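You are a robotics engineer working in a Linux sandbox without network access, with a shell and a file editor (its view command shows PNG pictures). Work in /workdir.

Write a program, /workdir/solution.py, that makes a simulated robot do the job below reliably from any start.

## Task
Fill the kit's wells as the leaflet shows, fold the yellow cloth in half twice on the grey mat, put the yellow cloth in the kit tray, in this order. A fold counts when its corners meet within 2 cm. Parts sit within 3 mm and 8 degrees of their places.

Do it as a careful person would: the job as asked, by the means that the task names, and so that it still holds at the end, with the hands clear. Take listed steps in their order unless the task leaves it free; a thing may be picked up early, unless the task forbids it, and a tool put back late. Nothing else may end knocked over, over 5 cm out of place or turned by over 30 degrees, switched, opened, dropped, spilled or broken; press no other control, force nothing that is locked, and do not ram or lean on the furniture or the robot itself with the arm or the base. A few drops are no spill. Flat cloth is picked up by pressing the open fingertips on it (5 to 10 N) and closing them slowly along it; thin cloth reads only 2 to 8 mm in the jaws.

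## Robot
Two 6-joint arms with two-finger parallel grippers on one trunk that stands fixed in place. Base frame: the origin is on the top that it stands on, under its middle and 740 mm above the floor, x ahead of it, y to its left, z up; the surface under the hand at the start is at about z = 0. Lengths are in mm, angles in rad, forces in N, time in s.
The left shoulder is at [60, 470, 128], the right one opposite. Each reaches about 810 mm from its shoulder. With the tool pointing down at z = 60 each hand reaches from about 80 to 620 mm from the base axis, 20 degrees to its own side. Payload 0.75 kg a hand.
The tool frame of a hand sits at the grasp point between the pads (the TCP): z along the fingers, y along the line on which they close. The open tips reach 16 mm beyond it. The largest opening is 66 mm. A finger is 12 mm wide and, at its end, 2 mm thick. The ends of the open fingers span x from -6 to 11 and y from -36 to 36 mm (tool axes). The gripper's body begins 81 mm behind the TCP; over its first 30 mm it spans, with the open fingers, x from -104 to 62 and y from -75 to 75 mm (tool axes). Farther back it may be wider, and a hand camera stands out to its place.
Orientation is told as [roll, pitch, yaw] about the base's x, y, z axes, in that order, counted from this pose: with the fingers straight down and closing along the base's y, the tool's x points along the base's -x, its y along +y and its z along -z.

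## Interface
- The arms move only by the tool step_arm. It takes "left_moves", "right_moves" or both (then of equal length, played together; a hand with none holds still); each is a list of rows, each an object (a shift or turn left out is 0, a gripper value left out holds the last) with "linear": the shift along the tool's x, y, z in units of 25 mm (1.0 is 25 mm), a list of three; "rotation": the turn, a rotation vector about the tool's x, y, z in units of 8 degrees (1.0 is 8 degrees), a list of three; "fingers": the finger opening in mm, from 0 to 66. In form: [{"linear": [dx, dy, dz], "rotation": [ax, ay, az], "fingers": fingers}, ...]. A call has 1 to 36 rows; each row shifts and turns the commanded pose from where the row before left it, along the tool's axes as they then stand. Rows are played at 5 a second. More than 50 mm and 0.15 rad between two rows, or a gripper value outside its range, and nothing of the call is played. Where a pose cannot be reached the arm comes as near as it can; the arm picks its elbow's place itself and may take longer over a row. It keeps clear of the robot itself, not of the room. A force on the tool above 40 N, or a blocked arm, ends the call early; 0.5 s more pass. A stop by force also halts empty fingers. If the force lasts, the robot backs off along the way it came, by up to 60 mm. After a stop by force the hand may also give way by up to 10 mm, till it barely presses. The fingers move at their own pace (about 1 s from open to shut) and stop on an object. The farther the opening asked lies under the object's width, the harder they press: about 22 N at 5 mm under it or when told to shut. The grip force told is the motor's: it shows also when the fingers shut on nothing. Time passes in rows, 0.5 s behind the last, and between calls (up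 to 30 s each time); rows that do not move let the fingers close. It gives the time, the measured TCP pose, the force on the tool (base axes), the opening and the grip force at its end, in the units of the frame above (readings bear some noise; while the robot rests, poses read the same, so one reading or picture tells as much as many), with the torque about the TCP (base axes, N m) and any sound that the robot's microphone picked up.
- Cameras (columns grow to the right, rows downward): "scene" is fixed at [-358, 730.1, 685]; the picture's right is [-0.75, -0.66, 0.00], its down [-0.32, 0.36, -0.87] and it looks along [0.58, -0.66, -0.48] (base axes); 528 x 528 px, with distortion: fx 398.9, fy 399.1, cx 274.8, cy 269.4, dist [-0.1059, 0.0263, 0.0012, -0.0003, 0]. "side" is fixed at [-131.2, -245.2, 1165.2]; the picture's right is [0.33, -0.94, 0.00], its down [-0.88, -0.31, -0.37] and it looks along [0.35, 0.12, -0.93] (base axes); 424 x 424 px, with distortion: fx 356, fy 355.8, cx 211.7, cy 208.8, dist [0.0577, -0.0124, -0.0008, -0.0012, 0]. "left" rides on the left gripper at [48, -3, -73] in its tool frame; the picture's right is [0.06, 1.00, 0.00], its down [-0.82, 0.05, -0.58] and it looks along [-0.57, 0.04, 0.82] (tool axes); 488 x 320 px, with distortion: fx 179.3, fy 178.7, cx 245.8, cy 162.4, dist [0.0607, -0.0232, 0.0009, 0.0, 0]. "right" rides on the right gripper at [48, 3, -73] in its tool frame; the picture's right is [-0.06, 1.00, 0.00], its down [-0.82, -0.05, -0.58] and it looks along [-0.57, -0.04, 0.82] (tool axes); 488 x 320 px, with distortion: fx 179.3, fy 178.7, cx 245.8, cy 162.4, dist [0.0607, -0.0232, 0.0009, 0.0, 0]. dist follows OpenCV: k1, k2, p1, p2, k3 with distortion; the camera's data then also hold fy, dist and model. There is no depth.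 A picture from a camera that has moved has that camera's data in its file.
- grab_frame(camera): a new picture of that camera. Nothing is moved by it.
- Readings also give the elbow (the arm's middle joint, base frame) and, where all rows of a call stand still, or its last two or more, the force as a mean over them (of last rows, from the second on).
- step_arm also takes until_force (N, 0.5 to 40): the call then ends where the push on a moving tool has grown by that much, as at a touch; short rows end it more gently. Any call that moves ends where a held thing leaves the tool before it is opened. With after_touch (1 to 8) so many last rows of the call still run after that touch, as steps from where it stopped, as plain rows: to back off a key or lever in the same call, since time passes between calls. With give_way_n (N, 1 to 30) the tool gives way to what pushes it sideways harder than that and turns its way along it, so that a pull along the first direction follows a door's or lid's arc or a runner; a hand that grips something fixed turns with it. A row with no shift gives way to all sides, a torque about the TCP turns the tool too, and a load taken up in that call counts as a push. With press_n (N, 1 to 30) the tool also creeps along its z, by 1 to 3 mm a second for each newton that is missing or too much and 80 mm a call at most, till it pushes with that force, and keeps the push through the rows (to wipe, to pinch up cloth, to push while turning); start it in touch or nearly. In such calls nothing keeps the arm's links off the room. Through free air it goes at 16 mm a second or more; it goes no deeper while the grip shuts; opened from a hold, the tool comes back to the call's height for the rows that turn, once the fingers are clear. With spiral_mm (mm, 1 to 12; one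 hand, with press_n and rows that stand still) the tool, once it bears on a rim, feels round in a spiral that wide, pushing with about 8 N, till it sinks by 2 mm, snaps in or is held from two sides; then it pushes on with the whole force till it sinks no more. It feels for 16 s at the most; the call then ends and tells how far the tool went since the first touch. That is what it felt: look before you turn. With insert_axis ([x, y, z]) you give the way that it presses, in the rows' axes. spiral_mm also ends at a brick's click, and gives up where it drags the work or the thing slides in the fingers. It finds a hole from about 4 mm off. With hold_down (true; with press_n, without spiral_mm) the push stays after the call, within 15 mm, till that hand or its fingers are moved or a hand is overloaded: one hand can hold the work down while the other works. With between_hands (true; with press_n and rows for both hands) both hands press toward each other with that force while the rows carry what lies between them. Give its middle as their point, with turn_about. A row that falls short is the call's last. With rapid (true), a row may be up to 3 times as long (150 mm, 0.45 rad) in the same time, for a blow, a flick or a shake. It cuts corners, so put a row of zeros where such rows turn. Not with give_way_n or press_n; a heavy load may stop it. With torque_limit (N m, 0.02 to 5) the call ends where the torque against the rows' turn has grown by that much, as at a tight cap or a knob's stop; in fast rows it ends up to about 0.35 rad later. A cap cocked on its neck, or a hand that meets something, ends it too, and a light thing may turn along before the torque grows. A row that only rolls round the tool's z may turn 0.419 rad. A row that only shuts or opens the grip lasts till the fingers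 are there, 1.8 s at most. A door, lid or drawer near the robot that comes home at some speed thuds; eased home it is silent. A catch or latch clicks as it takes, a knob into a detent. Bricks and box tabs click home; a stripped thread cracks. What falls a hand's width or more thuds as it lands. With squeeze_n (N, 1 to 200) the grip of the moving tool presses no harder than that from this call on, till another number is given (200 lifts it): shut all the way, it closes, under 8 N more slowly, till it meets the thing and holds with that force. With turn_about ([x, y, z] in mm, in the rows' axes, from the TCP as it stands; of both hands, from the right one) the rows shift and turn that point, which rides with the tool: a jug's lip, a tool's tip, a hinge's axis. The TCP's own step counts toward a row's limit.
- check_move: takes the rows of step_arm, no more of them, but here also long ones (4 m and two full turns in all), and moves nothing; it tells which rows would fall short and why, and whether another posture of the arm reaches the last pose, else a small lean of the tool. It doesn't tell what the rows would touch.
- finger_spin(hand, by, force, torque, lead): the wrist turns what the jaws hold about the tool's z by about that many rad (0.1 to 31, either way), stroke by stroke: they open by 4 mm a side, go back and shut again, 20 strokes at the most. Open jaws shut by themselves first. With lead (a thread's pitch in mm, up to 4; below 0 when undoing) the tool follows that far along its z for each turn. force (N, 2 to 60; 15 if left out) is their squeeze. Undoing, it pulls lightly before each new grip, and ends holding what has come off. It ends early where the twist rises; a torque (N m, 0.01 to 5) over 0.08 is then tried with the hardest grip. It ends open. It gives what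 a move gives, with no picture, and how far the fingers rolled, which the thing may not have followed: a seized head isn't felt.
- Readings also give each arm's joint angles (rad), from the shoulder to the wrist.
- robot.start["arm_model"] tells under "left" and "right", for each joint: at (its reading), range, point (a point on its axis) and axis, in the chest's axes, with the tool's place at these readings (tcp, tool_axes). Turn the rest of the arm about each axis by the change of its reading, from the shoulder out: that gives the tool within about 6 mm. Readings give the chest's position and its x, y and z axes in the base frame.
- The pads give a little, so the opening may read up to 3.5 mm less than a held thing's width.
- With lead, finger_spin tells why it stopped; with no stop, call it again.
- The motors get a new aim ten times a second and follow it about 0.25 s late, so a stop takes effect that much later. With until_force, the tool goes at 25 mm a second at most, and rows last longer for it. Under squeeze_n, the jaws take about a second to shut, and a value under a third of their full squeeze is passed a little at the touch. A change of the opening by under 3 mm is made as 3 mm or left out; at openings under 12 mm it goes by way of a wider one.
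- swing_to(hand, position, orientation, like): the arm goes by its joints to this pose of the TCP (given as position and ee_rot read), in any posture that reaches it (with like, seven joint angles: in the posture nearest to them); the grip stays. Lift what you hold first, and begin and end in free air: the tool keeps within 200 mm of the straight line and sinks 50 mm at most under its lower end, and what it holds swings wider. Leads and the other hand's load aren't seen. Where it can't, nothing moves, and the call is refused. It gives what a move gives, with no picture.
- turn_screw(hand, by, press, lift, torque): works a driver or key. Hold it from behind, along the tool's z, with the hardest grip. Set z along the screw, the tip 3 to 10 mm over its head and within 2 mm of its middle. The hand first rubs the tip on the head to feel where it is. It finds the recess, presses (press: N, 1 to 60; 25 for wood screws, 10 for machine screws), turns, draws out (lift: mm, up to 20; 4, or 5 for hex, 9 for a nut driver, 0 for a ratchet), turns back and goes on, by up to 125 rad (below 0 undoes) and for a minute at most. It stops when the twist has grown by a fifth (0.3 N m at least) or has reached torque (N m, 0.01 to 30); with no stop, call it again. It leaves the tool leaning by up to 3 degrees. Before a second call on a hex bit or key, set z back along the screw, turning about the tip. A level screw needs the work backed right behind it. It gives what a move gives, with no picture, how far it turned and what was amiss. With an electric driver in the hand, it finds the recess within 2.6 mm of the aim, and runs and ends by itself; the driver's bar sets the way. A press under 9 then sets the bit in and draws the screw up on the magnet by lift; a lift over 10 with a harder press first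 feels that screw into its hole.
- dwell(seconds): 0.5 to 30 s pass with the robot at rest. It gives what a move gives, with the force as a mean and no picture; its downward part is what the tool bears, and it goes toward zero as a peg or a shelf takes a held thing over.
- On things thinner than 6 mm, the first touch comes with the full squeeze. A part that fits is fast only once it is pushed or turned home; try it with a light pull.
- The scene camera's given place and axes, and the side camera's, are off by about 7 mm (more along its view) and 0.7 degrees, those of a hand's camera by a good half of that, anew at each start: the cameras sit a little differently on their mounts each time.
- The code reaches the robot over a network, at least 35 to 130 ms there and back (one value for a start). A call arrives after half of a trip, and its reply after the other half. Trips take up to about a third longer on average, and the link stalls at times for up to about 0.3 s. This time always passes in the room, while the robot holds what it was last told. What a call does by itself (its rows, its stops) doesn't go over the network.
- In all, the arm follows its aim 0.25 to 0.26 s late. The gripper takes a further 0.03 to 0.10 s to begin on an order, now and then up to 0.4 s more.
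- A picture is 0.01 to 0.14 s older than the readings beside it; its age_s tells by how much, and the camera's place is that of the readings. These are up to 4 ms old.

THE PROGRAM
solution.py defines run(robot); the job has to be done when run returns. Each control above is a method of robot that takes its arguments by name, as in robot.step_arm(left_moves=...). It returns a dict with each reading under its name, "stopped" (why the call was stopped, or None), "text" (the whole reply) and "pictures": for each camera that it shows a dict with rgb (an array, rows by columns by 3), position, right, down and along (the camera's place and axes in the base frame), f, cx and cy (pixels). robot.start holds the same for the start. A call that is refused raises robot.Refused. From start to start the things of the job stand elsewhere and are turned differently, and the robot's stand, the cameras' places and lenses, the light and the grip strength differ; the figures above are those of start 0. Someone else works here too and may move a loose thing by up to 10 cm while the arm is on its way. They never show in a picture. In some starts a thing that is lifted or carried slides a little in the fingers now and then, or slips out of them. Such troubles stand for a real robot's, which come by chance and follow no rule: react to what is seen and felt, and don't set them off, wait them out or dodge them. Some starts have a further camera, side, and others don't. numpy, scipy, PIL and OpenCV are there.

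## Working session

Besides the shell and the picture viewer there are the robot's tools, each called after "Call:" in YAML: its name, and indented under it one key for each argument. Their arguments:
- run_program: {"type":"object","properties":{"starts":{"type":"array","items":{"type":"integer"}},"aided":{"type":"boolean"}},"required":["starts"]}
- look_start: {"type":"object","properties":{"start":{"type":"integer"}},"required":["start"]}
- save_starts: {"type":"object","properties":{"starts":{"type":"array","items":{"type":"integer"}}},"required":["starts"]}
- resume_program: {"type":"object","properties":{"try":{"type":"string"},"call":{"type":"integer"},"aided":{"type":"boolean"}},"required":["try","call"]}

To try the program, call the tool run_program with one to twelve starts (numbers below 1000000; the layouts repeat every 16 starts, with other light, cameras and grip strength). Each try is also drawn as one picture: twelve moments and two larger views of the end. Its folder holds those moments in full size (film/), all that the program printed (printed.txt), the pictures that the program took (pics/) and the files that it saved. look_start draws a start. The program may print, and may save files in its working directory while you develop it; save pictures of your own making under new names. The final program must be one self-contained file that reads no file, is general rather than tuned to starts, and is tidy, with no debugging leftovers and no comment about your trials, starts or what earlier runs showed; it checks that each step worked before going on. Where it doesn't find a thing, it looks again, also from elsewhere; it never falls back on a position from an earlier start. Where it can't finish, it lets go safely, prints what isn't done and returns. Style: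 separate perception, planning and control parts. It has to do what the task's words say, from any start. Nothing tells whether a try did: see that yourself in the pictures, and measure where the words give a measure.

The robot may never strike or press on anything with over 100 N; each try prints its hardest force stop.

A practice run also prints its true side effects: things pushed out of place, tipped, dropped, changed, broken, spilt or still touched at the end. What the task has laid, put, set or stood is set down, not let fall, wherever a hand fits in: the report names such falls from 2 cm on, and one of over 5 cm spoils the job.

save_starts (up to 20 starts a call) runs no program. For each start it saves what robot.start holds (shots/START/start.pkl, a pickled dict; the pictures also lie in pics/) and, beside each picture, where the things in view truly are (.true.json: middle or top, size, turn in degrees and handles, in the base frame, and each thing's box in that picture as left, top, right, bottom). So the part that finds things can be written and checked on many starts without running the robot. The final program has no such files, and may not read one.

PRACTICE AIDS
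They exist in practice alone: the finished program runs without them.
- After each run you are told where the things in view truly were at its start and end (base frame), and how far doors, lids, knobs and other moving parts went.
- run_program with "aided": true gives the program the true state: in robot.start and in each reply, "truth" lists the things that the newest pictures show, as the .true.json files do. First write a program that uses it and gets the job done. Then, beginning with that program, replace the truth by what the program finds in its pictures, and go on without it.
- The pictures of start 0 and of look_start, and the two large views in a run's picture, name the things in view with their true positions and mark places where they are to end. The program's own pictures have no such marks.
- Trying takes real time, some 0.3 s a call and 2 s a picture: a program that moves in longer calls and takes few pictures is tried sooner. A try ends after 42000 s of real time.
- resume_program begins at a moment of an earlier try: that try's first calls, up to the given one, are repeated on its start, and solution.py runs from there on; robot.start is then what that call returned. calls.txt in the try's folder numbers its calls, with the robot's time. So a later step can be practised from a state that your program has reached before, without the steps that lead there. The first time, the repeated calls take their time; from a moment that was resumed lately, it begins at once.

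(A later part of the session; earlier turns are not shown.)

Call:
run_program:
  starts: [250,251,252,253,254,255,256,257,258,259,260,261]

```text
start 250: the program ran to its end; ended at 994 s after 621 calls; force stops 0; side effects: none; picture: runs/061_start250/film.png
truly, at the start (base frame, mm): swab tube middle [300.0, -216.0, 42.0], turned 75.0 degrees; air blower middle [318.0, -405.0, 49.0], turned -74.0 degrees; dust brush middle [353.0, -128.0, 35.0], turned -60.0 degrees; spray bottle middle [329.0, -300.0, 51.0], turned -113.0 degrees; putty jar middle [378.0, -214.0, 23.0], turned -69.0 degrees; yellow cloth middle [139.0, 89.0, 23.0], its own corners [[79.0, 157.0, 14.0], [120.0, 85.0, 1.0], [68.0, 62.0, 7.0], [245.0, 115.0, 1.0]], 23% lying open; grey mat top [272.0, -70.0, 0.0], turned -90.0 degrees; kit tray top [93.0, -220.0, 4.0], turned -90.0 degrees; scrap tray middle [237.0, 685.0, 12.0], turned -90.0 degrees; kit tray middle [125.0, -220.0, 15.0], turned -90.0 degrees; leaflet middle [436.0, 860.0, 133.0], turned -90.0 degrees; new charging board middle [107.0, 700.0, 15.0], turned -90.0 degrees; parts board middle [107.0, 700.0, 7.0], turned -90.0 degrees; leaflet middle [533.0, -81.0, 133.0], turned -90.0 degrees
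truly, at the end (base frame, mm): swab tube middle [226.0, -278.0, 46.0], turned 75.0 degrees; air blower middle [227.0, -230.0, 53.0], turned -29.0 degrees; dust brush middle [225.0, -319.0, 39.0], turned -75.0 degrees; spray bottle middle [227.0, -120.0, 55.0], turned -83.0 degrees; putty jar middle [225.0, -175.0, 27.0], turned -59.0 degrees; yellow cloth middle [89.0, -221.0, 8.0], its own corners [[19.0, -150.0, 16.0], [19.0, -154.0, 5.0], [20.0, -150.0, 6.0], [22.0, -149.0, 7.0]], 26% lying open; grey mat top [272.0, -70.0, 0.0], turned -90.0 degrees; kit tray top [93.0, -220.0, 4.0], turned -90.0 degrees; kit tray middle [125.0, -220.0, 15.0], turned -90.0 degrees; scrap tray middle [237.0, 685.0, 12.0], turned -90.0 degrees; new charging board middle [107.0, 700.0, 15.0], turned -90.0 degrees; parts board middle [107.0, 700.0, 7.0], turned -90.0 degrees; leaflet middle [533.0, -81.0, 133.0], turned -90.0 degrees
Done: the wells are filled, and the cloth is folded twice and lies in the tray.

start 251: the program ran to its end; ended at 2179 s after 1349 calls; force stops 0; side effects: none; picture: runs/061_start251/film.png
truly, at the start (base frame, mm): swab tube middle [303.0, -67.0, 42.0], turned -129.0 degrees; air blower middle [231.0, -413.0, 49.0], turned 85.0 degrees; dust brush middle [389.0, -97.0, 35.0], turned -158.0 degrees; spray bottle middle [405.0, -331.0, 51.0], turned 56.0 degrees; putty jar middle [335.0, -170.0, 23.0], turned 34.0 degrees; yellow cloth middle [151.0, 38.0, 21.0], its own corners [[81.0, 98.0, 5.0], [137.0, 35.0, 1.0], [122.0, 3.0, 45.0], [184.0, 134.0, 1.0]], 23% lying open; grey mat top [272.0, -70.0, 0.0], turned -90.0 degrees; kit tray top [93.0, -220.0, 4.0], turned -90.0 degrees; leaflet middle [526.0,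 -70.0, 133.0], turned -90.0 degrees; kit tray middle [125.0, -220.0, 15.0], turned -90.0 degrees
truly, at the end (base frame, mm): swab tube middle [227.0, -277.0, 46.0], turned -144.0 degrees; air blower middle [226.0, -230.0, 53.0], turned 116.0 degrees; dust brush middle [227.0, -320.0, 39.0], turned 142.0 degrees; spray bottle middle [226.0, -122.0, 55.0], turned 101.0 degrees; putty jar middle [226.0, -175.0, 27.0], turned 48.0 degrees; yellow cloth middle [90.0, -221.0, 9.0], its own corners [[25.0, -151.0, 26.0], [37.0, -170.0, 7.0], [24.0, -150.0, 23.0], [41.0, -161.0, 23.0]], 26% lying open; grey mat top [272.0, -70.0, 0.0], turned -90.0 degrees; kit tray top [93.0, -220.0, 4.0], turned -90.0 degrees; kit tray middle [125.0, -220.0, 15.0], turned -90.0 degrees; scrap tray middle [237.0, 685.0, 12.0], turned -90.0 degrees; parts board middle [107.0, 700.0, 7.0], turned -90.0 degrees; leaflet middle [526.0, -70.0, 133.0], turned -90.0 degrees
Done: the wells are filled, and the cloth is folded twice and lies in the tray.

start 252: the program ran to its end; ended at 471 s after 322 calls; force stops 0; side effects: none; picture: runs/061_start252/film.png
truly, at the start (base frame, mm): swab tube middle [353.0, 23.0, 42.0], turned 160.0 degrees; air blower middle [311.0, -51.0, 49.0], turned -8.0 degrees; dust brush middle [331.0, -145.0, 35.0], turned 135.0 degrees; spray bottle middle [376.0, -217.0, 51.0], turned -71.0 degrees; putty jar middle [376.0, -402.0, 23.0], turned -127.0 degrees; yellow cloth middle [113.0, 116.0, 20.0], its own corners [[45.0, 178.0, 4.0], [105.0, 121.0, 1.0], [67.0, 81.0, 35.0], [168.0, 216.0, 1.0]], 27% lying open; grey mat top [272.0, -70.0, 0.0], turned -90.0 degrees; kit tray top [93.0, -220.0, 4.0], turned -90.0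 degrees; leaflet middle [528.0, -72.0, 133.0], turned -91.0 degrees; kit tray middle [125.0, -220.0, 15.0], turned -90.0 degrees
truly, at the end (base frame, mm): swab tube middle [225.0, -278.0, 46.0], turned 144.0 degrees; air blower middle [224.0, -230.0, 53.0], turned -9.0 degrees; dust brush middle [225.0, -320.0, 39.0], turned 120.0 degrees; spray bottle middle [226.0, -122.0, 55.0], turned -41.0 degrees; putty jar middle [227.0, -174.0, 27.0], turned -82.0 degrees; yellow cloth middle [95.0, -222.0, 7.0], its own corners [[28.0, -150.0, 9.0], [29.0, -151.0, 5.0], [32.0, -148.0, 6.0], [27.0, -148.0, 7.0]], 27% lying open; grey mat top [272.0, -70.0, 0.0], turned -90.0 degrees; kit tray top [93.0, -220.0, 4.0], turned -90.0 degrees; kit tray middle [125.0, -220.0, 15.0], turned -90.0 degrees; scrap tray middle [237.0, 685.0, 12.0], turned -90.0 degrees; new charging board middle [107.0, 700.0, 15.0], turned -90.0 degrees; parts board middle [107.0, 700.0, 7.0], turned -90.0 degrees; leaflet middle [528.0, -72.0, 133.0], turned -91.0 degrees
Done: the wells are filled, and the cloth is folded twice and lies in the tray.

start 253: the program ran to its end; ended at 434 s after 301 calls; force stops 0; side effects: none; picture: runs/061_start253/film.png
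truly, at the start (base frame, mm): swab tube middle [338.0, 3.0, 42.0], turned 64.0 degrees; air blower middle [361.0, -377.0, 49.0], turned -96.0 degrees; dust brush middle [259.0, -16.0, 35.0], turned 178.0 degrees; spray bottle middle [315.0, -234.0, 51.0], turned -35.0 degrees; putty jar middle [324.0, -312.0, 23.0], turned 71.0 degrees; yellow cloth middle [169.0, 60.0, 20.0], its own corners [[102.0, 128.0, 1.0], [162.0, 65.0, 1.0], [119.0, 29.0, 29.0], [228.0, 160.0, 1.0]], 26% lying open; grey mat top [272.0, -70.0, 0.0], turned -90.0 degrees; kit tray top [93.0, -220.0, 4.0], turned -90.0 degrees; scrap tray middle [237.0, 685.0, 12.0], turned -90.0 degrees; kit tray middle [125.0, -220.0, 15.0], turned -90.0 degrees; leaflet middle [436.0, 860.0, 133.0], turned -90.0 degrees; leaflet middle [507.0, -87.0, 133.0], turned -94.0 degrees
truly, at the end (base frame, mm): swab tube middle [225.0, -278.0, 46.0], turned 50.0 degrees; air blower middle [225.0, -230.0, 53.0], turned -81.0 degrees; dust brush middle [225.0, -318.0, 39.0], turned 149.0 degrees; spray bottle middle [225.0, -122.0, 55.0], turned -20.0 degrees; putty jar middle [225.0, -175.0, 27.0], turned 102.0 degrees; yellow cloth middle [93.0, -220.0, 7.0], its own corners [[21.0, -152.0, 5.0], [27.0, -146.0, 8.0], [27.0, -144.0, 10.0], [26.0, -150.0, 11.0]], 27% lying open; grey mat top [272.0, -70.0, 0.0], turned -90.0 degrees; kit tray top [93.0, -220.0, 4.0], turned -90.0 degrees; kit tray middle [125.0, -220.0, 15.0], turned -90.0 degrees; scrap tray middle [237.0, 685.0, 12.0], turned -90.0 degrees; leaflet middle [507.0, -87.0, 133.0], turned -94.0 degrees; parts board middle [107.0, 700.0, 7.0], turned -90.0 degrees
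Done: the wells are filled, and the cloth is folded twice and lies in the tray.

start 254: the program ran to its end; ended at 656 s after 434 calls; force stops 0; side effects: none; picture: runs/061_start254/film.png
truly, at the start (base frame, mm): swab tube middle [343.0, -132.0, 42.0], turned 14.0 degrees; air blower middle [367.0, -382.0, 49.0], turned 29.0 degrees; dust brush middle [375.0, -299.0, 35.0], turned 90.0 degrees; spray bottle middle [348.0, -453.0, 51.0], turned 174.0 degrees; putty jar middle [326.0, -239.0, 23.0], turned -9.0 degrees; yellow cloth middle [129.0, 65.0, 21.0], its own corners [[45.0, 128.0, 8.0], [110.0, 61.0, 1.0], [87.0, 5.0, 12.0], [231.0, 154.0, 1.0]], 30% lying open; grey mat top [272.0, -70.0, 0.0], turned -90.0 degrees; kit tray top [93.0, -220.0, 4.0], turned -90.0 degrees; scrap tray middle [237.0, 685.0, 12.0], turned -90.0 degrees; kit tray middle [125.0, -220.0, 15.0], turned -90.0 degrees; leaflet middle [436.0, 860.0, 133.0], turned -90.0 degrees; new charging board middle [107.0, 700.0, 15.0], turned -90.0 degrees; parts board middle [107.0, 700.0, 7.0], turned -90.0 degrees
truly, at the end (base frame, mm): swab tube middle [225.0, -278.0, 46.0], turned 14.0 degrees; air blower middle [226.0, -230.0, 53.0], turned 73.0 degrees; dust brush middle [227.0, -320.0, 39.0], turned 104.0 degrees; spray bottle middle [226.0, -122.0, 55.0], turned -126.0 degrees; putty jar middle [227.0, -174.0, 27.0], turned 6.0 degrees; yellow cloth middle [90.0, -223.0, 8.0], its own corners [[21.0, -151.0, 10.0], [22.0, -154.0, 5.0], [22.0, -150.0, 6.0], [24.0, -148.0, 9.0]], 26% lying open; grey mat top [272.0, -70.0, 0.0], turned -90.0 degrees; kit tray top [93.0, -220.0, 4.0], turned -90.0 degrees; kit tray middle [125.0, -220.0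, 15.0], turned -90.0 degrees; scrap tray middle [237.0, 685.0, 12.0], turned -90.0 degrees; new charging board middle [107.0, 700.0, 15.0], turned -90.0 degrees; parts board middle [107.0, 700.0, 7.0], turned -90.0 degrees
Done: the wells are filled, and the cloth is folded twice and lies in the tray.

start 255: the program ran to its end; ended at 464 s after 314 calls; force stops 0; side effects: none; picture: runs/061_start255/film.png
truly, at the start (base frame, mm): swab tube middle [346.0, -3.0, 42.0], turned 165.0 degrees; air blower middle [340.0, -234.0, 49.0], turned 127.0 degrees; dust brush middle [308.0, -105.0, 35.0], turned -108.0 degrees; spray bottle middle [312.0, -342.0, 51.0], turned -37.0 degrees; putty jar middle [285.0, -454.0, 23.0], turned 85.0 degrees; yellow cloth middle [165.0, 88.0, 22.0], its own corners [[72.0, 122.0, 11.0], [151.0, 91.0, 1.0], [164.0, 44.0, 38.0], [205.0, 194.0, 1.0]], 26% lying open; grey mat top [272.0, -70.0, 0.0], turned -90.0 degrees; kit tray top [93.0, -220.0, 4.0], turned -90.0 degrees; scrap tray middle [237.0, 685.0, 12.0], turned -90.0 degrees; leaflet middle [436.0, 860.0, 133.0], turned -90.0 degrees; new charging board middle [107.0, 700.0, 15.0], turned -90.0 degrees; parts board middle [107.0, 700.0, 7.0], turned -90.0 degrees; kit tray middle [125.0, -220.0, 15.0], turned -90.0 degrees; leaflet middle [532.0, -119.0, 133.0], turned -90.0 degrees
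truly, at the end (base frame, mm): swab tube middle [226.0, -277.0, 46.0], turned 150.0 degrees; air blower middle [226.0, -230.0, 53.0], turned 141.0 degrees; dust brush middle [227.0, -319.0, 39.0], turned -124.0 degrees; spray bottle middle [227.0, -122.0, 55.0], turned 8.0 degrees; putty jar middle [225.0, -175.0, 27.0], turned 145.0 degrees; yellow cloth middle [93.0, -221.0, 7.0], its own corners [[20.0, -153.0, 12.0], [26.0, -153.0, 5.0], [23.0, -149.0, 6.0], [22.0, -149.0, 10.0]], 27% lying open; grey mat top [272.0, -70.0, 0.0], turned -90.0 degrees; kit tray top [93.0, -220.0, 4.0], turned -90.0 degrees; kit tray middle [125.0, -220.0, 15.0], turned -90.0 degrees; scrap tray middle [237.0, 685.0, 12.0], turned -90.0 degrees; new charging board middle [107.0, 700.0, 15.0], turned -90.0 degrees; parts board middle [107.0, 700.0, 7.0], turned -90.0 degrees; leaflet middle [532.0, -119.0, 133.0], turned -90.0 degrees
Done: the wells are filled, and the cloth is folded twice and lies in the tray.

start 256: the program ran to its end; ended at 2112 s after 1309 calls; force stops 0; side effects: none; picture: runs/061_start256/film.png
truly, at the start (base frame, mm): swab tube middle [387.0, -113.0, 42.0], turned -172.0 degrees; air blower middle [360.0, -43.0, 49.0], turned 151.0 degrees; dust brush middle [282.0, -16.0, 35.0], turned 162.0 degrees; spray bottle middle [383.0, -176.0, 51.0], turned 110.0 degrees; putty jar middle [234.0, -447.0, 23.0], turned 171.0 degrees; yellow cloth middle [123.0, 81.0, 19.0], its own corners [[64.0, 159.0, 2.0], [108.0, 85.0, 1.0], [104.0, -70.0, 18.0], [218.0, 158.0, 1.0]], 34% lying open; grey mat top [272.0, -70.0, 0.0], turned -90.0 degrees; kit tray top [93.0, -220.0, 4.0], turned -90.0 degrees; leaflet middle [526.0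, -70.0, 133.0], turned -90.0 degrees; kit tray middle [125.0, -220.0, 15.0], turned -90.0 degrees
truly, at the end (base frame, mm): swab tube middle [226.0, -277.0, 46.0], turned -171.0 degrees; air blower middle [225.0, -230.0, 53.0], turned 151.0 degrees; dust brush middle [226.0, -319.0, 39.0], turned 133.0 degrees; spray bottle middle [226.0, -122.0, 55.0], turned 126.0 degrees; putty jar middle [225.0, -175.0, 27.0], turned -129.0 degrees; yellow cloth middle [92.0, -220.0, 8.0], its own corners [[22.0, -152.0, 5.0], [52.0, -178.0, 10.0], [25.0, -146.0, 16.0], [24.0, -150.0, 18.0]], 27% lying open; grey mat top [272.0, -70.0, 0.0], turned -90.0 degrees; kit tray top [93.0, -220.0, 4.0], turned -90.0 degrees; kit tray middle [125.0, -220.0, 15.0], turned -90.0 degrees; scrap tray middle [237.0, 685.0, 12.0], turned -90.0 degrees; parts board middle [107.0, 700.0, 7.0], turned -90.0 degrees; leaflet middle [526.0, -70.0, 133.0], turned -90.0 degrees
Done: the wells are filled, and the cloth is folded twice and lies in the tray.

start 257: the program ran to its end; ended at 1142 s after 714 calls; force stops 0; side effects: none; picture: runs/061_start257/film.png
truly, at the start (base frame, mm): swab tube middle [222.0, -388.0, 42.0], turned 154.0 degrees; air blower middle [341.0, -320.0, 49.0], turned 7.0 degrees; dust brush middle [396.0, -107.0, 35.0], turned -61.0 degrees; spray bottle middle [253.0, -461.0, 51.0], turned 87.0 degrees; putty jar middle [422.0, -440.0, 23.0], turned -50.0 degrees; yellow cloth middle [159.0, 97.0, 20.0], its own corners [[88.0, 152.0, 15.0], [149.0, 95.0, 1.0], [111.0, 55.0, 19.0], [198.0, 194.0, 2.0]], 26% lying open; grey mat top [272.0, -70.0, 0.0], turned -90.0 degrees; kit tray top [93.0, -220.0, 4.0], turned -90.0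 degrees; scrap tray middle [237.0, 685.0, 12.0], turned -90.0 degrees; kit tray middle [125.0, -220.0, 15.0], turned -90.0 degrees; leaflet middle [436.0, 860.0, 133.0], turned -90.0 degrees
truly, at the end (base frame, mm): swab tube middle [227.0, -278.0, 46.0], turned 169.0 degrees; air blower middle [225.0, -228.0, 53.0], turned 37.0 degrees; dust brush middle [226.0, -318.0, 39.0], turned -16.0 degrees; spray bottle middle [225.0, -122.0, 55.0], turned 147.0 degrees; putty jar middle [226.0, -174.0, 27.0], turned 10.0 degrees; yellow cloth middle [93.0, -220.0, 8.0], its own corners [[25.0, -151.0, 14.0], [24.0, -154.0, 9.0], [26.0, -146.0, 9.0], [28.0, -146.0, 10.0]], 27% lying open; grey mat top [272.0, -70.0, 0.0], turned -90.0 degrees; kit tray top [93.0, -220.0, 4.0], turned -90.0 degrees; kit tray middle [125.0, -220.0, 15.0], turned -90.0 degrees; scrap tray middle [237.0, 685.0, 12.0], turned -90.0 degrees; new charging board middle [107.0, 700.0, 15.0], turned -90.0 degrees; parts board middle [107.0, 700.0, 7.0], turned -90.0 degrees; leaflet middle [526.0, -70.0, 133.0], turned -90.0 degrees
Done: the wells are filled, and the cloth is folded twice and lies in the tray.

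start 258: the program ran to its end; ended at 651 s after 447 calls; force stops 0; side effects: none; picture: runs/061_start258/film.png
truly, at the start (base frame, mm): swab tube middle [318.0, -190.0, 42.0], turned 9.0 degrees; air blower middle [322.0, -406.0, 49.0], turned 173.0 degrees; dust brush middle [314.0, -60.0, 35.0], turned -148.0 degrees; spray bottle middle [508.0, -360.0, 51.0], turned 13.0 degrees; putty jar middle [343.0, -321.0, 23.0], turned -48.0 degrees; yellow cloth middle [225.0, 87.0, 22.0], its own corners [[141.0, 137.0, 5.0], [207.0, 84.0, 1.0], [187.0, 32.0, 9.0], [271.0, 189.0, 1.0]], 26% lying open; grey mat top [272.0, -70.0, 0.0], turned -90.0 degrees; kit tray top [93.0, -220.0, 4.0], turned -90.0 degrees; scrap tray middle [237.0, 685.0, 12.0], turned -90.0 degrees; kit tray middle [125.0, -220.0, 15.0], turned -90.0 degrees; leaflet middle [436.0, 860.0, 133.0], turned -90.0 degrees; new charging board middle [107.0, 700.0, 15.0], turned -90.0 degrees; parts board middle [107.0, 700.0, 7.0], turned -90.0 degrees
truly, at the end (base frame, mm): swab tube middle [225.0, -278.0, 46.0], turned 8.0 degrees; air blower middle [226.0, -230.0, 53.0], turned -144.0 degrees; dust brush middle [225.0, -319.0, 39.0], turned -163.0 degrees; spray bottle middle [225.0, -122.0, 55.0], turned 57.0 degrees; putty jar middle [226.0, -175.0, 27.0], turned -19.0 degrees; yellow cloth middle [92.0, -221.0, 8.0], its own corners [[23.0, -151.0, 11.0], [23.0, -153.0, 5.0], [25.0, -151.0, 6.0], [23.0, -147.0, 10.0]], 27% lying open; grey mat top [272.0, -70.0, 0.0], turned -90.0 degrees; kit tray top [93.0, -220.0, 4.0], turned -90.0 degrees; kit tray middle [125.0, -220.0, 15.0], turned -90.0 degrees; scrap tray middle [237.0, 685.0, 12.0], turned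 -90.0 degrees; new charging board middle [107.0, 700.0, 15.0], turned -90.0 degrees; parts board middle [107.0, 700.0, 7.0], turned -90.0 degrees; leaflet middle [494.0, 34.0, 133.0], turned -93.0 degrees
Done: the wells are filled, and the cloth is folded twice and lies in the tray.

start 259: the program ran to its end; ended at 817 s after 514 calls; force stops 0; side effects: none; picture: runs/061_start259/film.png
truly, at the start (base frame, mm): swab tube middle [306.0, 11.0, 42.0], turned -102.0 degrees; air blower middle [336.0, -263.0, 49.0], turned 91.0 degrees; dust brush middle [398.0, -360.0, 35.0], turned -177.0 degrees; spray bottle middle [311.0, -344.0, 51.0], turned -143.0 degrees; putty jar middle [416.0, -433.0, 23.0], turned -75.0 degrees; yellow cloth middle [233.0, 100.0, 22.0], its own corners [[152.0, 150.0, 5.0], [220.0, 94.0, 1.0], [197.0, 60.0, 22.0], [280.0, 206.0, 1.0]], 24% lying open; grey mat top [272.0, -70.0, 0.0], turned -90.0 degrees; kit tray top [93.0, -220.0, 4.0], turned -90.0 degrees; scrap tray middle [237.0, 685.0, 12.0], turned -90.0 degrees; kit tray middle [125.0, -220.0, 15.0], turned -90.0 degrees; leaflet middle [527.0, -95.0, 133.0], turned -91.0 degrees; leaflet middle [436.0, 860.0, 133.0], turned -90.0 degrees; new charging board middle [107.0, 700.0, 15.0], turned -90.0 degrees; parts board middle [107.0, 700.0, 7.0], turned -90.0 degrees
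truly, at the end (base frame, mm): swab tube middle [225.0, -278.0, 46.0], turned -117.0 degrees; air blower middle [225.0, -229.0, 53.0], turned 105.0 degrees; dust brush middle [225.0, -319.0, 39.0], turned -162.0 degrees; spray bottle middle [226.0, -122.0, 55.0], turned -98.0 degrees; putty jar middle [225.0, -175.0, 27.0], turned -15.0 degrees; yellow cloth middle [88.0, -221.0, 8.0], its own corners [[19.0, -153.0, 16.0], [16.0, -156.0, 8.0], [19.0, -149.0, 8.0], [22.0, -147.0, 12.0]], 26% lying open; grey mat top [272.0, -70.0, 0.0], turned -90.0 degrees; kit tray top [93.0, -220.0, 4.0], turned -90.0 degrees; kit tray middle [125.0, -220.0, 15.0], turned -90.0 degrees; scrap tray middle [237.0, 685.0, 12.0], turned -90.0 degrees; new charging board middle [107.0, 700.0, 15.0], turned -90.0 degrees; parts board middle [107.0, 700.0, 7.0], turned -90.0 degrees; leaflet middle [527.0, -95.0, 133.0], turned -91.0 degrees
Done: the wells are filled, and the cloth is folded twice and lies in the tray.

start 260: the program ran to its end; ended at 703 s after 448 calls; force stops 0; side effects: none; picture: runs/061_start260/film.png
truly, at the start (base frame, mm): swab tube middle [264.0, -8.0, 42.0], turned 162.0 degrees; air blower middle [323.0, -110.0, 49.0], turned -92.0 degrees; dust brush middle [325.0, -4.0, 35.0], turned -9.0 degrees; spray bottle middle [334.0, -186.0, 51.0], turned 121.0 degrees; putty jar middle [325.0, -302.0, 23.0], turned 23.0 degrees; yellow cloth middle [151.0, 102.0, 20.0], its own corners [[68.0, 150.0, 6.0], [132.0, 86.0, 1.0], [170.0, -30.0, 27.0], [228.0, 200.0, 1.0]], 31% lying open; grey mat top [272.0, -70.0, 0.0], turned -90.0 degrees; kit tray top [93.0, -220.0, 4.0], turned -90.0 degrees; leaflet middle [500.0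, -136.0, 133.0], turned -92.0 degrees; kit tray middle [125.0, -220.0, 15.0], turned -90.0 degrees
truly, at the end (base frame, mm): swab tube middle [226.0, -278.0, 46.0], turned 148.0 degrees; air blower middle [226.0, -229.0, 53.0], turned -92.0 degrees; dust brush middle [225.0, -319.0, 39.0], turned -39.0 degrees; spray bottle middle [225.0, -122.0, 55.0], turned 136.0 degrees; putty jar middle [225.0, -175.0, 27.0], turned 54.0 degrees; yellow cloth middle [89.0, -222.0, 8.0], its own corners [[18.0, -153.0, 9.0], [19.0, -156.0, 5.0], [18.0, -154.0, 6.0], [20.0, -152.0, 7.0]], 26% lying open; grey mat top [272.0, -70.0, 0.0], turned -90.0 degrees; kit tray top [93.0, -220.0, 4.0], turned -90.0 degrees; kit tray middle [125.0, -220.0, 15.0], turned -90.0 degrees; scrap tray middle [237.0, 685.0, 12.0], turned -90.0 degrees; leaflet middle [500.0, -136.0, 133.0], turned -92.0 degrees; parts board middle [107.0, 700.0, 7.0], turned -90.0 degrees
Done: the wells are filled, and the cloth is folded twice and lies in the tray.

start 261: the program ran to its end; ended at 653 s after 412 calls; force stops 0; side effects: none; picture: runs/061_start261/film.png
truly, at the start (base frame, mm): swab tube middle [354.0, -346.0, 42.0], turned 5.0 degrees; air blower middle [310.0, -440.0, 49.0], turned -113.0 degrees; dust brush middle [347.0, -68.0, 35.0], turned -154.0 degrees; spray bottle middle [374.0, -245.0, 51.0], turned -150.0 degrees; putty jar middle [298.0, -242.0, 23.0], turned -179.0 degrees; yellow cloth middle [220.0, 62.0, 23.0], its own corners [[167.0, 145.0, 7.0], [204.0, 58.0, 1.0], [152.0, 38.0, 1.0], [315.0, 104.0, 1.0]], 23% lying open; grey mat top [272.0, -70.0, 0.0], turned -90.0 degrees; kit tray top [93.0, -220.0, 4.0], turned -90.0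 degrees; leaflet middle [524.0, -128.0, 133.0], turned -93.0 degrees; kit tray middle [125.0, -220.0, 15.0], turned -90.0 degrees
truly, at the end (base frame, mm): swab tube middle [226.0, -279.0, 46.0], turned 34.0 degrees; air blower middle [226.0, -231.0, 53.0], turned -68.0 degrees; dust brush middle [225.0, -320.0, 39.0], turned -169.0 degrees; spray bottle middle [227.0, -122.0, 55.0], turned -120.0 degrees; putty jar middle [226.0, -176.0, 27.0], turned 117.0 degrees; yellow cloth middle [91.0, -221.0, 8.0], its own corners [[21.0, -150.0, 14.0], [22.0, -154.0, 5.0], [26.0, -150.0, 5.0], [21.0, -150.0, 7.0]], 27% lying open; grey mat top [272.0, -70.0, 0.0], turned -90.0 degrees; kit tray top [93.0, -220.0, 4.0], turned -90.0 degrees; kit tray middle [125.0, -220.0, 15.0], turned -90.0 degrees; scrap tray middle [237.0, 685.0, 12.0], turned -90.0 degrees; new charging board middle [107.0, 700.0, 15.0], turned -90.0 degrees; parts board middle [107.0, 700.0, 7.0], turned -90.0 degrees; leaflet middle [524.0, -128.0, 133.0], turned -93.0 degrees
Done: the wells are filled, and the cloth is folded twice and lies in the tray.
```

```bash
cd /workdir; ls; cmp solution.py final.py && cmp solution.py old/final_061.py && echo same; ls runs | tail -14; ls shots | tr '\n' ' '; cat dev/replay.py
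```

```text
dev
exps
final.py
old
pics
runs
shots
solution.py
src
start0
same
060_start243
060_start249
061_start250
061_start251
061_start252
061_start253
061_start254
061_start255
061_start256
061_start257
061_start258
061_start259
061_start260
061_start261
0 1 10 1000 11 12 13 14 15 16 17 18 19 2 20 21 211 212 213 214 215 216 217 218 219 22 220 221 222 23 24 25 26 27 28 29 3 30 31 4 5 5001 6 7 77002 8 9 999003 """rebuilds what an unaided try saw from its pics: unaided(run) -> arms, scene, views (with .call, .time, .pic), looks"""
import sys,json,os; sys.path.insert(0,'/workdir/dev')
from orth import *
def unaided(run):
    d=f'/workdir/runs/{run}'; n=int(run.split('start')[1]); start=pickle.load(open(f'/workdir/shots/{n}/start.pkl','rb'))
    calls=[l.split() for l in open(d+'/calls.txt')]; grabs=[(int(c[0]),float(c[1])) for c in calls if c[3]=='grab_frame']
    files=sorted((f for f in glob.glob(d+'/pics/*.png') if not f.split('/')[-1].startswith('000')),key=lambda f:int(f.split('/')[-1].split('_')[0]))
    assert len(files)==len(grabs),(len(files),len(grabs))
    class Lazy(View):
        def __init__(s,f):
            j=json.load(open(f[:-3]+'json')); j['rgb']=cv2.imread(f)[...,::-1]; View.__init__(s,j); s.rgb8=j['rgb']; del s.rgb
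        def __getattr__(s,k):
            if k=='rgb': return s.rgb8.astype(np.float32)
            raise AttributeError(k)
    class R: pass
    R.start=start; dr=Driver(R()); views=[]
    for f,(c,t) in zip(files,grabs):
        v=Lazy(f); v.pic=f.split('/')[-1].split('_')[0]; v.hand=f[:-4].split('_')[-1]; v.gap=65.9; v.call=v.index=c; v.time=t
        if v.hand in dr.arms: views.append(v)
    if os.path.exists(d+'/cal.pkl'): arms,sc=pickle.load(open(d+'/cal.pkl','rb'))
    else:
        arms=dr.arms
        for v in views[:16]: a=arms[v.hand]; v.joints=a.read_joints(v.read_pose*a.mount.inverse())
        sc=calibrate(arms,views[:16]); pickle.dump((arms,sc),open(d+'/cal.pkl','wb'))
    for v in views:
        a=arms[v.hand]; v.joints=a.read_joints(v.read_pose*a.mount.inverse()); v.pose=a.true_pose(v.joints)*a.true_mount(); v.tool=a.true_pose(v.joints); v.hide_fingers(a.true_mount()); v._colours={}
    looks=[]; cur=[]
    for v in views[16:]:
        high=v.pose.p[2]>283 and abs(abs(wrap(bearing(v.tool.R[:,1])-np.pi/2))-np.pi/2)<.5
        if cur and (not high or v.hand!=cur[-1].hand or v.time-cur[-1].time>8):
            if len(cur)>=3: looks.append(cur)
            cur=[]
        if high: cur.append(v)
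    if len(cur)>=3: looks.append(cur)
    return arms,sc,views,looks
def thumb(views,mid,half,cell):
    im=top(views,mid,half,cell).astype(float); y=(im[...,0]+im[...,1])/2-im[...,2]>50
    lo,hi=np.percentile(im[y][:,1],[1,99.5]) if y.any() else (0,255); g=np.clip((im[...,1]-lo)/(hi-lo),0,1)*215+40
    return np.where(y[...,None],g[...,None]*[1,1,.6],im*.5).astype(np.uint8).copy()
if __name__=='__main__':
    arms,sc,views,looks=unaided(sys.argv[1]); ims=[];labels=[]; out=[]
    for k,L in enumerate(looks):
        spot=np.mean([v.pose.p for v in L],0); o=Outline(L,sc,at_height(spot,0),400,2); s,sk,st=o.shape()
        print(k,f'[{L[0].call} {L[0].time:.0f}s]',L[0].hand[0],len(L),np.round(o.centre[:2]).astype(int),round(o.area/900),np.round(s).astype(int),round(sk/DEG,1),round(st,1),[f for f in range(3) if o.has_form(f)])
        ims.append(thumb(L,at_height(o.centre,1),200,2.5)); labels.append(f'{k}'); out.append(o)
        for v in L: v._colours={}
    pickle.dump((ims,labels),open('/tmp/thumbs.pkl','wb')); sheet(ims,10,labels=labels)
```

Call:
save_starts:
  starts: [250,251,252,253,254,255,256,257,258,259,260,261]

```text
shots/250: start.pkl, pics/000_scene.true.json, pics/000_right.true.json, pics/000_left.true.json, pics/000_side.true.json
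shots/251: start.pkl, pics/000_scene.true.json, pics/000_right.true.json, pics/000_left.true.json, pics/000_side.true.json
shots/252: start.pkl, pics/000_scene.true.json, pics/000_right.true.json, pics/000_left.true.json, pics/000_side.true.json
shots/253: start.pkl, pics/000_scene.true.json, pics/000_right.true.json, pics/000_left.true.json, pics/000_side.true.json
shots/254: start.pkl, pics/000_scene.true.json, pics/000_right.true.json, pics/000_left.true.json, pics/000_side.true.json
shots/255: start.pkl, pics/000_scene.true.json, pics/000_right.true.json, pics/000_left.true.json, pics/000_side.true.json
shots/256: start.pkl, pics/000_scene.true.json, pics/000_right.true.json, pics/000_left.true.json, pics/000_side.true.json
shots/257: start.pkl, pics/000_scene.true.json, pics/000_right.true.json, pics/000_left.true.json, pics/000_side.true.json
shots/258: start.pkl, pics/000_scene.true.json, pics/000_right.true.json, pics/000_left.true.json, pics/000_side.true.json
shots/259: start.pkl, pics/000_scene.true.json, pics/000_right.true.json, pics/000_left.true.json, pics/000_side.true.json
shots/260: start.pkl, pics/000_scene.true.json, pics/000_right.true.json, pics/000_left.true.json, pics/000_side.true.json
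shots/261: start.pkl, pics/000_scene.true.json, pics/000_right.true.json, pics/000_left.true.json, pics/000_side.true.json
```

```bash
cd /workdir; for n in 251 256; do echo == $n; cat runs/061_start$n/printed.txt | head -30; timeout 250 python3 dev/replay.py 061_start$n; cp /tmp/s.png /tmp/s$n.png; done
```

```text
== 251
Done: the wells are filled, and the cloth is folded twice and lies in the tray.
0 [118 159s] l 4 [172  41] 21 [ 67 150 168 209] 38.1 42.3 []
1 [134 181s] l 4 [294 212] 67 [207 225 302 307] 24.0 17.1 []
2 [150 202s] l 4 [228 101] 95 [289 289 294 296] 2.3 2.3 [0]
3 [176 247s] l 4 [202 116] 49 [147 147 297 297] 0.3 3.0 [1]
4 [207 307s] l 4 [204 105] 27 [141 146 169 176] 11.7 18.9 []
5 [233 348s] l 4 [264 326] 43 [113 160 255 304] 32.8 40.9 []
6 [249 368s] l 4 [238 160] 48 [142 147 294 310] 5.5 11.6 []
7 [280 420s] l 4 [235 157] 48 [142 145 290 310] 4.2 13.6 [1]
8 [319 509s] l 4 [202 199] 80 [238 243 306 310] 25.1 19.5 []
9 [335 531s] l 4 [250 182] 81 [211 280 281 305] 22.4 29.4 []
10 [351 551s] l 4 [198 196] 86 [238 284 302 304] 16.9 20.6 []
11 [367 573s] l 4 [256 178] 85 [212 298 300 307] 21.5 24.4 []
12 [393 621s] l 4 [202 198] 90 [260 287 292 297] 6.0 26.5 []
13 [409 642s] l 4 [254 193] 95 [286 295 295 295] 0.9 10.7 []
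14 [425 663s] l 4 [195 194] 95 [290 293 295 295] 0.3 6.1 [0]
15 [452 715s] l 4 [202 115] 48 [145 149 292 298] 2.5 5.6 [1]
16 [485 778s] l 4 [227 107] 31 [132 145 171 200] 24.9 43.7 []
17 [518 833s] l 4 [289 315] 44 [134 157 252 278] 22.1 18.9 []
18 [534 852s] l 4 [231 149] 47 [136 142 274 293] 14.4 25.6 []
19 [571 941s] l 4 [187 188] 76 [216 262 279 296] 8.8 11.4 []
20 [587 962s] l 4 [233 191] 86 [260 274 285 292] 2.5 6.2 []
21 [603 982s] l 4 [174 188] 85 [264 269 289 291] 1.1 15.8 []
22 [619 1004s] l 4 [222 192] 94 [288 291 294 296] 1.9 15.3 []
23 [635 1030s] l 4 [256 218] 96 [292 295 295 296] 1.1 9.1 [0]
24 [662 1082s] l 4 [201 116] 49 [147 148 296 300] 1.0 7.3 [1]
25 [695 1139s] l 4 [214  96] 26 [145 150 163 166] 8.9 20.6 []
26 [723 1176s] l 4 [279 323] 42 [147 160 231 317] 43.2 22.9 []
27 [739 1196s] l 4 [232 155] 46 [121 157 290 325] 16.7 18.6 []
28 [775 1272s] l 4 [133 196] 57 [130 238 254 342] 35.5 21.2 []
29 [791 1294s] l 4 [272  53] 48 [109 160 295 313] 11.3 31.9 []
30 [807 1315s] l 4 [345 226] 48 [111 153 299 317] 8.8 30.7 []
31 [823 1339s] l 4 [207  75] 49 [ 98 170 290 310] 19.2 48.3 []
32 [876 1450s] l 4 [201 195] 80 [239 259 286 290] 6.8 20.2 []
33 [892 1470s] l 4 [247 191] 89 [265 287 292 299] 10.0 11.5 []
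34 [908 1491s] l 4 [191 197] 89 [252 286 298 310] 13.7 15.4 []
35 [924 1512s] l 4 [245 190] 93 [286 290 291 297] 4.0 15.3 []
36 [940 1533s] l 4 [215 126] 95 [290 291 295 296] 2.4 12.8 []
37 [956 1551s] l 4 [258 171] 96 [293 294 295 295] 1.4 12.4 []
38 [972 1572s] l 4 [248 150] 96 [293 293 295 297] 1.2 12.7 []
39 [988 1589s] l 4 [262 168] 96 [292 294 295 296] 1.2 9.3 [0]
40 [1016 1643s] l 4 [204 105] 48 [146 148 297 304] 1.7 13.0 [1]
41 [1050 1718s] l 4 [207  97] 26 [144 152 159 165] 5.5 18.2 []
42 [1085 1774s] l 4 [214 101] 26 [145 147 157 180] 11.1 24.6 []
43 [1115 1816s] l 4 [279 332] 40 [127 158 255 301] 31.7 15.1 []
44 [1131 1836s] l 4 [237 155] 47 [135 150 287 331] 10.6 18.2 []
45 [1170 1915s] l 4 [203 184] 84 [239 274 292 294] 7.4 9.8 []
46 [1186 1936s] l 4 [249 176] 93 [282 290 290 297] 4.7 10.6 []
47 [1202 1956s] l 4 [194 183] 91 [258 290 297 306] 10.9 16.8 []
48 [1218 1977s] l 4 [249 172] 94 [290 290 292 295] 1.9 14.9 []
49 [1234 1998s] l 4 [216 120] 95 [291 293 294 297] 1.1 12.1 []
50 [1250 2017s] l 4 [262 186] 96 [293 294 294 296] 0.5 10.2 [0]
51 [1280 2069s] l 4 [206 116] 49 [148 148 294 300] 2.0 5.1 [1]
52 [1314 2140s] l 4 [201  93] 25 [146 150 150 152] 1.4 4.4 [2]
53 [1343 2176s] r 4 [  93 -222] 24 [147 148 148 150] 1.8 3.2 [2]
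== 256
Done: the wells are filled, and the cloth is folded twice and lies in the tray.
0 [119 158s] l 4 [144  58] 31 [118 176 181 244] 33.4 46.2 []
1 [135 181s] l 4 [264 211] 75 [164 291 305 319] 24.4 9.6 []
2 [151 203s] l 4 [214 113] 88 [248 276 301 305] 20.6 22.1 []
3 [180 258s] l 4 [258 158] 86 [262 265 293 293] 0.9 16.5 []
4 [196 279s] l 4 [211 161] 95 [287 292 293 296] 1.1 3.0 [0]
5 [223 333s] l 4 [203 115] 49 [145 149 292 301] 2.4 4.5 [1]
6 [256 395s] l 4 [210  99] 25 [148 150 151 157] 2.3 4.0 [2]
7 [286 431s] r 4 [  97 -221] 24 [142 146 147 155] 3.9 6.9 []
8 [308 465s] l 4 [193  37] 40 [122 151 243 306] 41.4 21.2 []
9 [346 551s] l 4 [198 213] 82 [250 271 273 292] 5.0 20.6 []
10 [362 572s] l 4 [244 203] 92 [283 287 288 299] 2.3 6.5 []
11 [378 592s] l 4 [183 206] 94 [286 292 292 296] 1.4 5.2 []
12 [394 614s] l 4 [244 203] 94 [288 288 291 297] 1.1 4.9 [0]
13 [420 666s] l 4 [201 118] 48 [146 148 288 300] 2.7 5.8 [1]
14 [452 732s] l 4 [204  94] 25 [145 152 154 156] 3.7 6.6 []
15 [485 783s] l 4 [269 339] 40 [127 163 231 295] 45.9 45.0 []
16 [501 802s] l 4 [243 168] 48 [143 145 295 298] 1.4 4.3 [1]
17 [535 869s] l 4 [144 194] 46 [ 91 180 284 292] 13.4 35.0 []
18 [551 894s] l 4 [267  61] 47 [134 155 291 293] 2.9 16.2 []
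19 [575 937s] l 4 [272  53] 46 [132 163 270 304] 11.3 11.8 []
20 [591 959s] l 4 [337 233] 47 [120 183 279 282] 9.1 13.8 []
21 [607 983s] l 4 [225 125] 74 [190 271 289 305] 28.7 30.8 []
22 [623 1005s] l 4 [277  98] 79 [195 295 298 308] 22.7 17.7 []
23 [652 1061s] l 4 [198 209] 83 [253 260 291 294] 4.2 18.7 []
24 [668 1082s] l 4 [241 209] 90 [243 286 300 303] 13.7 28.2 []
25 [684 1102s] l 4 [183 207] 93 [289 291 293 293] 2.3 17.6 []
26 [700 1123s] l 4 [242 210] 93 [288 292 292 294] 2.6 17.6 []
27 [716 1144s] l 4 [279 154] 94 [288 293 295 295] 2.0 15.2 []
28 [732 1163s] l 4 [247 190] 95 [290 292 295 296] 1.4 15.1 []
29 [748 1184s] l 4 [277 144] 95 [292 293 294 295] 0.6 14.5 []
30 [764 1201s] l 4 [253 175] 95 [290 293 295 296] 1.5 13.8 []
31 [792 1254s] l 4 [205 196] 84 [259 263 292 295] 2.4 17.2 []
32 [808 1275s] l 4 [249 192] 94 [287 293 294 294] 2.1 17.4 []
33 [824 1296s] l 4 [189 198] 94 [291 292 294 295] 1.6 16.1 []
34 [853 1350s] l 4 [203 116] 48 [146 148 290 307] 3.9 6.1 [1]
35 [883 1411s] l 4 [203 101] 25 [146 147 156 157] 0.3 7.8 []
36 [917 1477s] l 4 [262 350] 41 [108 170 260 284] 37.6 45.4 []
37 [933 1497s] l 4 [238 166] 48 [146 146 300 301] 5.7 16.8 []
38 [966 1573s] l 4 [148 195] 36 [115 132 249 277] 14.1 28.7 []
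39 [982 1596s] l 4 [292  38] 41 [113 160 257 298] 17.2 24.0 []
40 [1016 1665s] l 4 [197 199] 84 [261 264 290 293] 1.9 15.9 []
41 [1032 1686s] l 4 [241 196] 93 [290 290 293 294] 0.2 16.2 []
42 [1048 1707s] l 4 [180 195] 94 [289 291 294 295] 0.5 15.9 []
43 [1064 1728s] l 4 [241 194] 93 [288 291 294 295] 0.7 15.7 []
44 [1080 1754s] l 4 [271 142] 94 [291 292 293 297] 0.7 14.8 []
45 [1096 1773s] l 4 [242 184] 95 [290 293 295 295] 0.8 13.8 []
46 [1112 1790s] l 4 [256 161] 95 [292 292 294 295] 0.6 14.1 []
47 [1128 1808s] l 4 [234 187] 95 [289 293 295 296] 1.4 13.8 []
48 [1156 1866s] l 4 [210 204] 85 [260 263 293 295] 1.1 14.1 []
49 [1172 1886s] l 4 [256 201] 94 [289 291 293 294] 0.8 13.7 []
50 [1188 1907s] l 4 [196 204] 95 [291 293 293 294] 0.6 13.5 []
51 [1204 1928s] l 4 [257 202] 94 [290 292 294 294] 0.7 14.0 []
52 [1220 1950s] l 4 [220 133] 94 [290 291 292 295] 1.6 13.3 []
53 [1247 2004s] l 4 [206 115] 49 [147 147 295 307] 2.4 6.3 [1]
54 [1278 2076s] l 4 [200  95] 25 [147 148 152 157] 2.2 3.6 [2]
55 [1303 2109s] r 4 [  93 -221] 24 [146 147 149 153] 1.8 2.1 [2]
```

```bash
cd /workdir; wc -l src/*.py; cat src/84_cloth.py
```

```text
   264 src/10_geometry.py
    57 src/20_parts.py
   218 src/30_views.py
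   211 src/35_scene.py
   196 src/40_find_parts.py
   167 src/45_find_cloth.py
   295 src/50_paths.py
   445 src/55_cloth_plans.py
   273 src/60_control.py
   150 src/65_grips.py
    49 src/80_job.py
   202 src/82_kit.py
   121 src/84_cloth.py
  2648 total


# ======================================================================================
# The job: the cloth
# ======================================================================================

class Cloth:
    """Opens and folds the cloth and lays it in the tray, judging from its outline after each move what has to come next."""

    FORM_AFTER = {"pull": SHEET, "spread away": SHEET, "spread near": SHEET, "first fold": STRIP, "peel": STRIP, "second fold": PACKET}
    MOST_MOVES, MOVES_TO_REDO = 60, 9

    def __init__(self, driver, scene, outline):
        self.driver, self.scene, self.outline = driver, scene, outline
        self.grips, self.planner = Grips(driver, scene), ClothPlanner(driver.arms, scene)
        self.form, self.spoilt, self.tried, self.made, self.left_at = SHEET, False, [], [], []
        self.moves_left = self.MOST_MOVES
        self.look(outline.centre)

    @property
    def is_neat(self):
        """Whether the cloth looks as it should in its form; less is asked once half of the moves are used up."""
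        return self.outline.has_form(self.form, np.clip((self.MOST_MOVES / 2 - self.moves_left) / 4, 0, 4))

    def fold_twice(self):
        self.work_till(lambda: self.form == PACKET and not self.spoilt)

    def stow(self):
        """Lays the packet in the tray, and tells whether its folds have held."""
        self.work_till(lambda: self.spoilt or self.outline.lies_in_bay(self.scene.tray))
        if not (self.spoilt or self.is_neat):
            raise Unfinished("the cloth lies in the tray, but its corners may not meet")
        return not self.spoilt

    def work_till(self, is_done):
        failures, shifted = 0, False
        while self.moves_left:
            self.moves_left -= 1
            options = self.planner.next_moves(self.outline, self.form, self.spoilt, self.tried, self.made, self.left_at)
            moves = list(itertools.islice(options, failures + 1))
            if not moves:
                if self.spoilt or self.form == SHEET:
                    raise Unfinished("the hands can't get at the cloth")
                self.spoilt = True
                continue
            move, spot = moves[-1], self.outline.centre
            LOG("MOVE", move.kind, round(merit_of(move.sweeps)), {n: (s.poses[0](TIP), np.round(s.poses[0].R[:, 2] * 100), np.round(s.poses[-1].R[:, 2] * 100)) for n, s in move.sweeps.items()})
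            try:
                self.grips.approach(move.sweeps)
                shifted = not shifted and any(self.outline.has_moved(self.driver.look(name)) for name in move.sweeps)
                if not shifted:
                    self.make(move)
                    failures, spot = 0, move.middle
            except Hindered as reason:
                LOG("HINDERED", reason)
                failures += 1
            self.look(spot)
            self.spoilt = self.form != SHEET and self.moves_left >= self.MOVES_TO_REDO and (self.spoilt or not self.is_neat)
            if is_done():
                return
        raise Unfinished("the cloth doesn't come to lie as it should")

    def make(self, move):
        self.tried.append(move.kind)
        try:
            self.grips.drag(move) if move.is_drag else self.grips.lay(move)
        except Hindered:
            self.grips.give_up(move.sweeps)
            raise
        self.form = self.FORM_AFTER.get(move.kind, self.form)
        self.made = [move.kind] if self.spoilt else self.made + [move.kind]
        self.left_at = [move.sweeps[name].poses[-1](TIP) for name in sorted(move.sweeps)]

    def look(self, spot):
        """Finds the cloth's outline round a spot; looks on where it goes out of sight, and elsewhere if it isn't there."""
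        views, elsewhere, unsure = [], list(SEARCH_SPOTS), 0
        while unsure < 3:
            name = "right" if spot[1] < -100 else "left"
            self.grips.park(OTHER[name])
            for pose in cloth_lookouts(self.driver.arms[name], spot, {SHEET: 150, STRIP: 90}.get(self.form, 70)):
                with contextlib.suppress(Hindered):
                    self.driver.swing(self.scene, name, pose, FULL_GAP)
                views.append(self.driver.look(name))
            self.outline = Outline(views, self.scene, spot, 400, 2)
            if self.outline.area < 0.05 * CLOTH_SIDE ** 2:
                if not elsewhere:
                    raise Unfinished("the cloth can't be found")
                spot, views = elsewhere.pop(), []
            elif self.outline.sure.mean() > 0.97:
                break
            else:
                spot, unsure = self.outline.points[~self.outline.sure].mean(0), unsure + 1
        LOOKED(self, len(views))


# ======================================================================================
# The job as a whole
# ======================================================================================

STEPS = ["fill the wells", "fold the cloth twice", "put the folded cloth in the tray"]


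def run(robot):
    driver, done = Driver(robot), 0
    try:
        scene, outline = survey(driver)
        kit = Kit(driver, scene)
        kit.fill()
        done = 1
        cloth = Cloth(driver, scene, outline)
        while done < len(STEPS):
            cloth.fold_twice()
            done = 2
            kit.check_tray()
            done = 3 if cloth.stow() else 1
        print("Done: the wells are filled, and the cloth is folded twice and lies in the tray.")
    except Exception as reason:
        LOG(__import__("traceback").format_exc())
        print(f"Not done: {', '.join(STEPS[done:])}.  Reason: {reason}.")
        with contextlib.suppress(robot.Refused):
            driver.retire()
```

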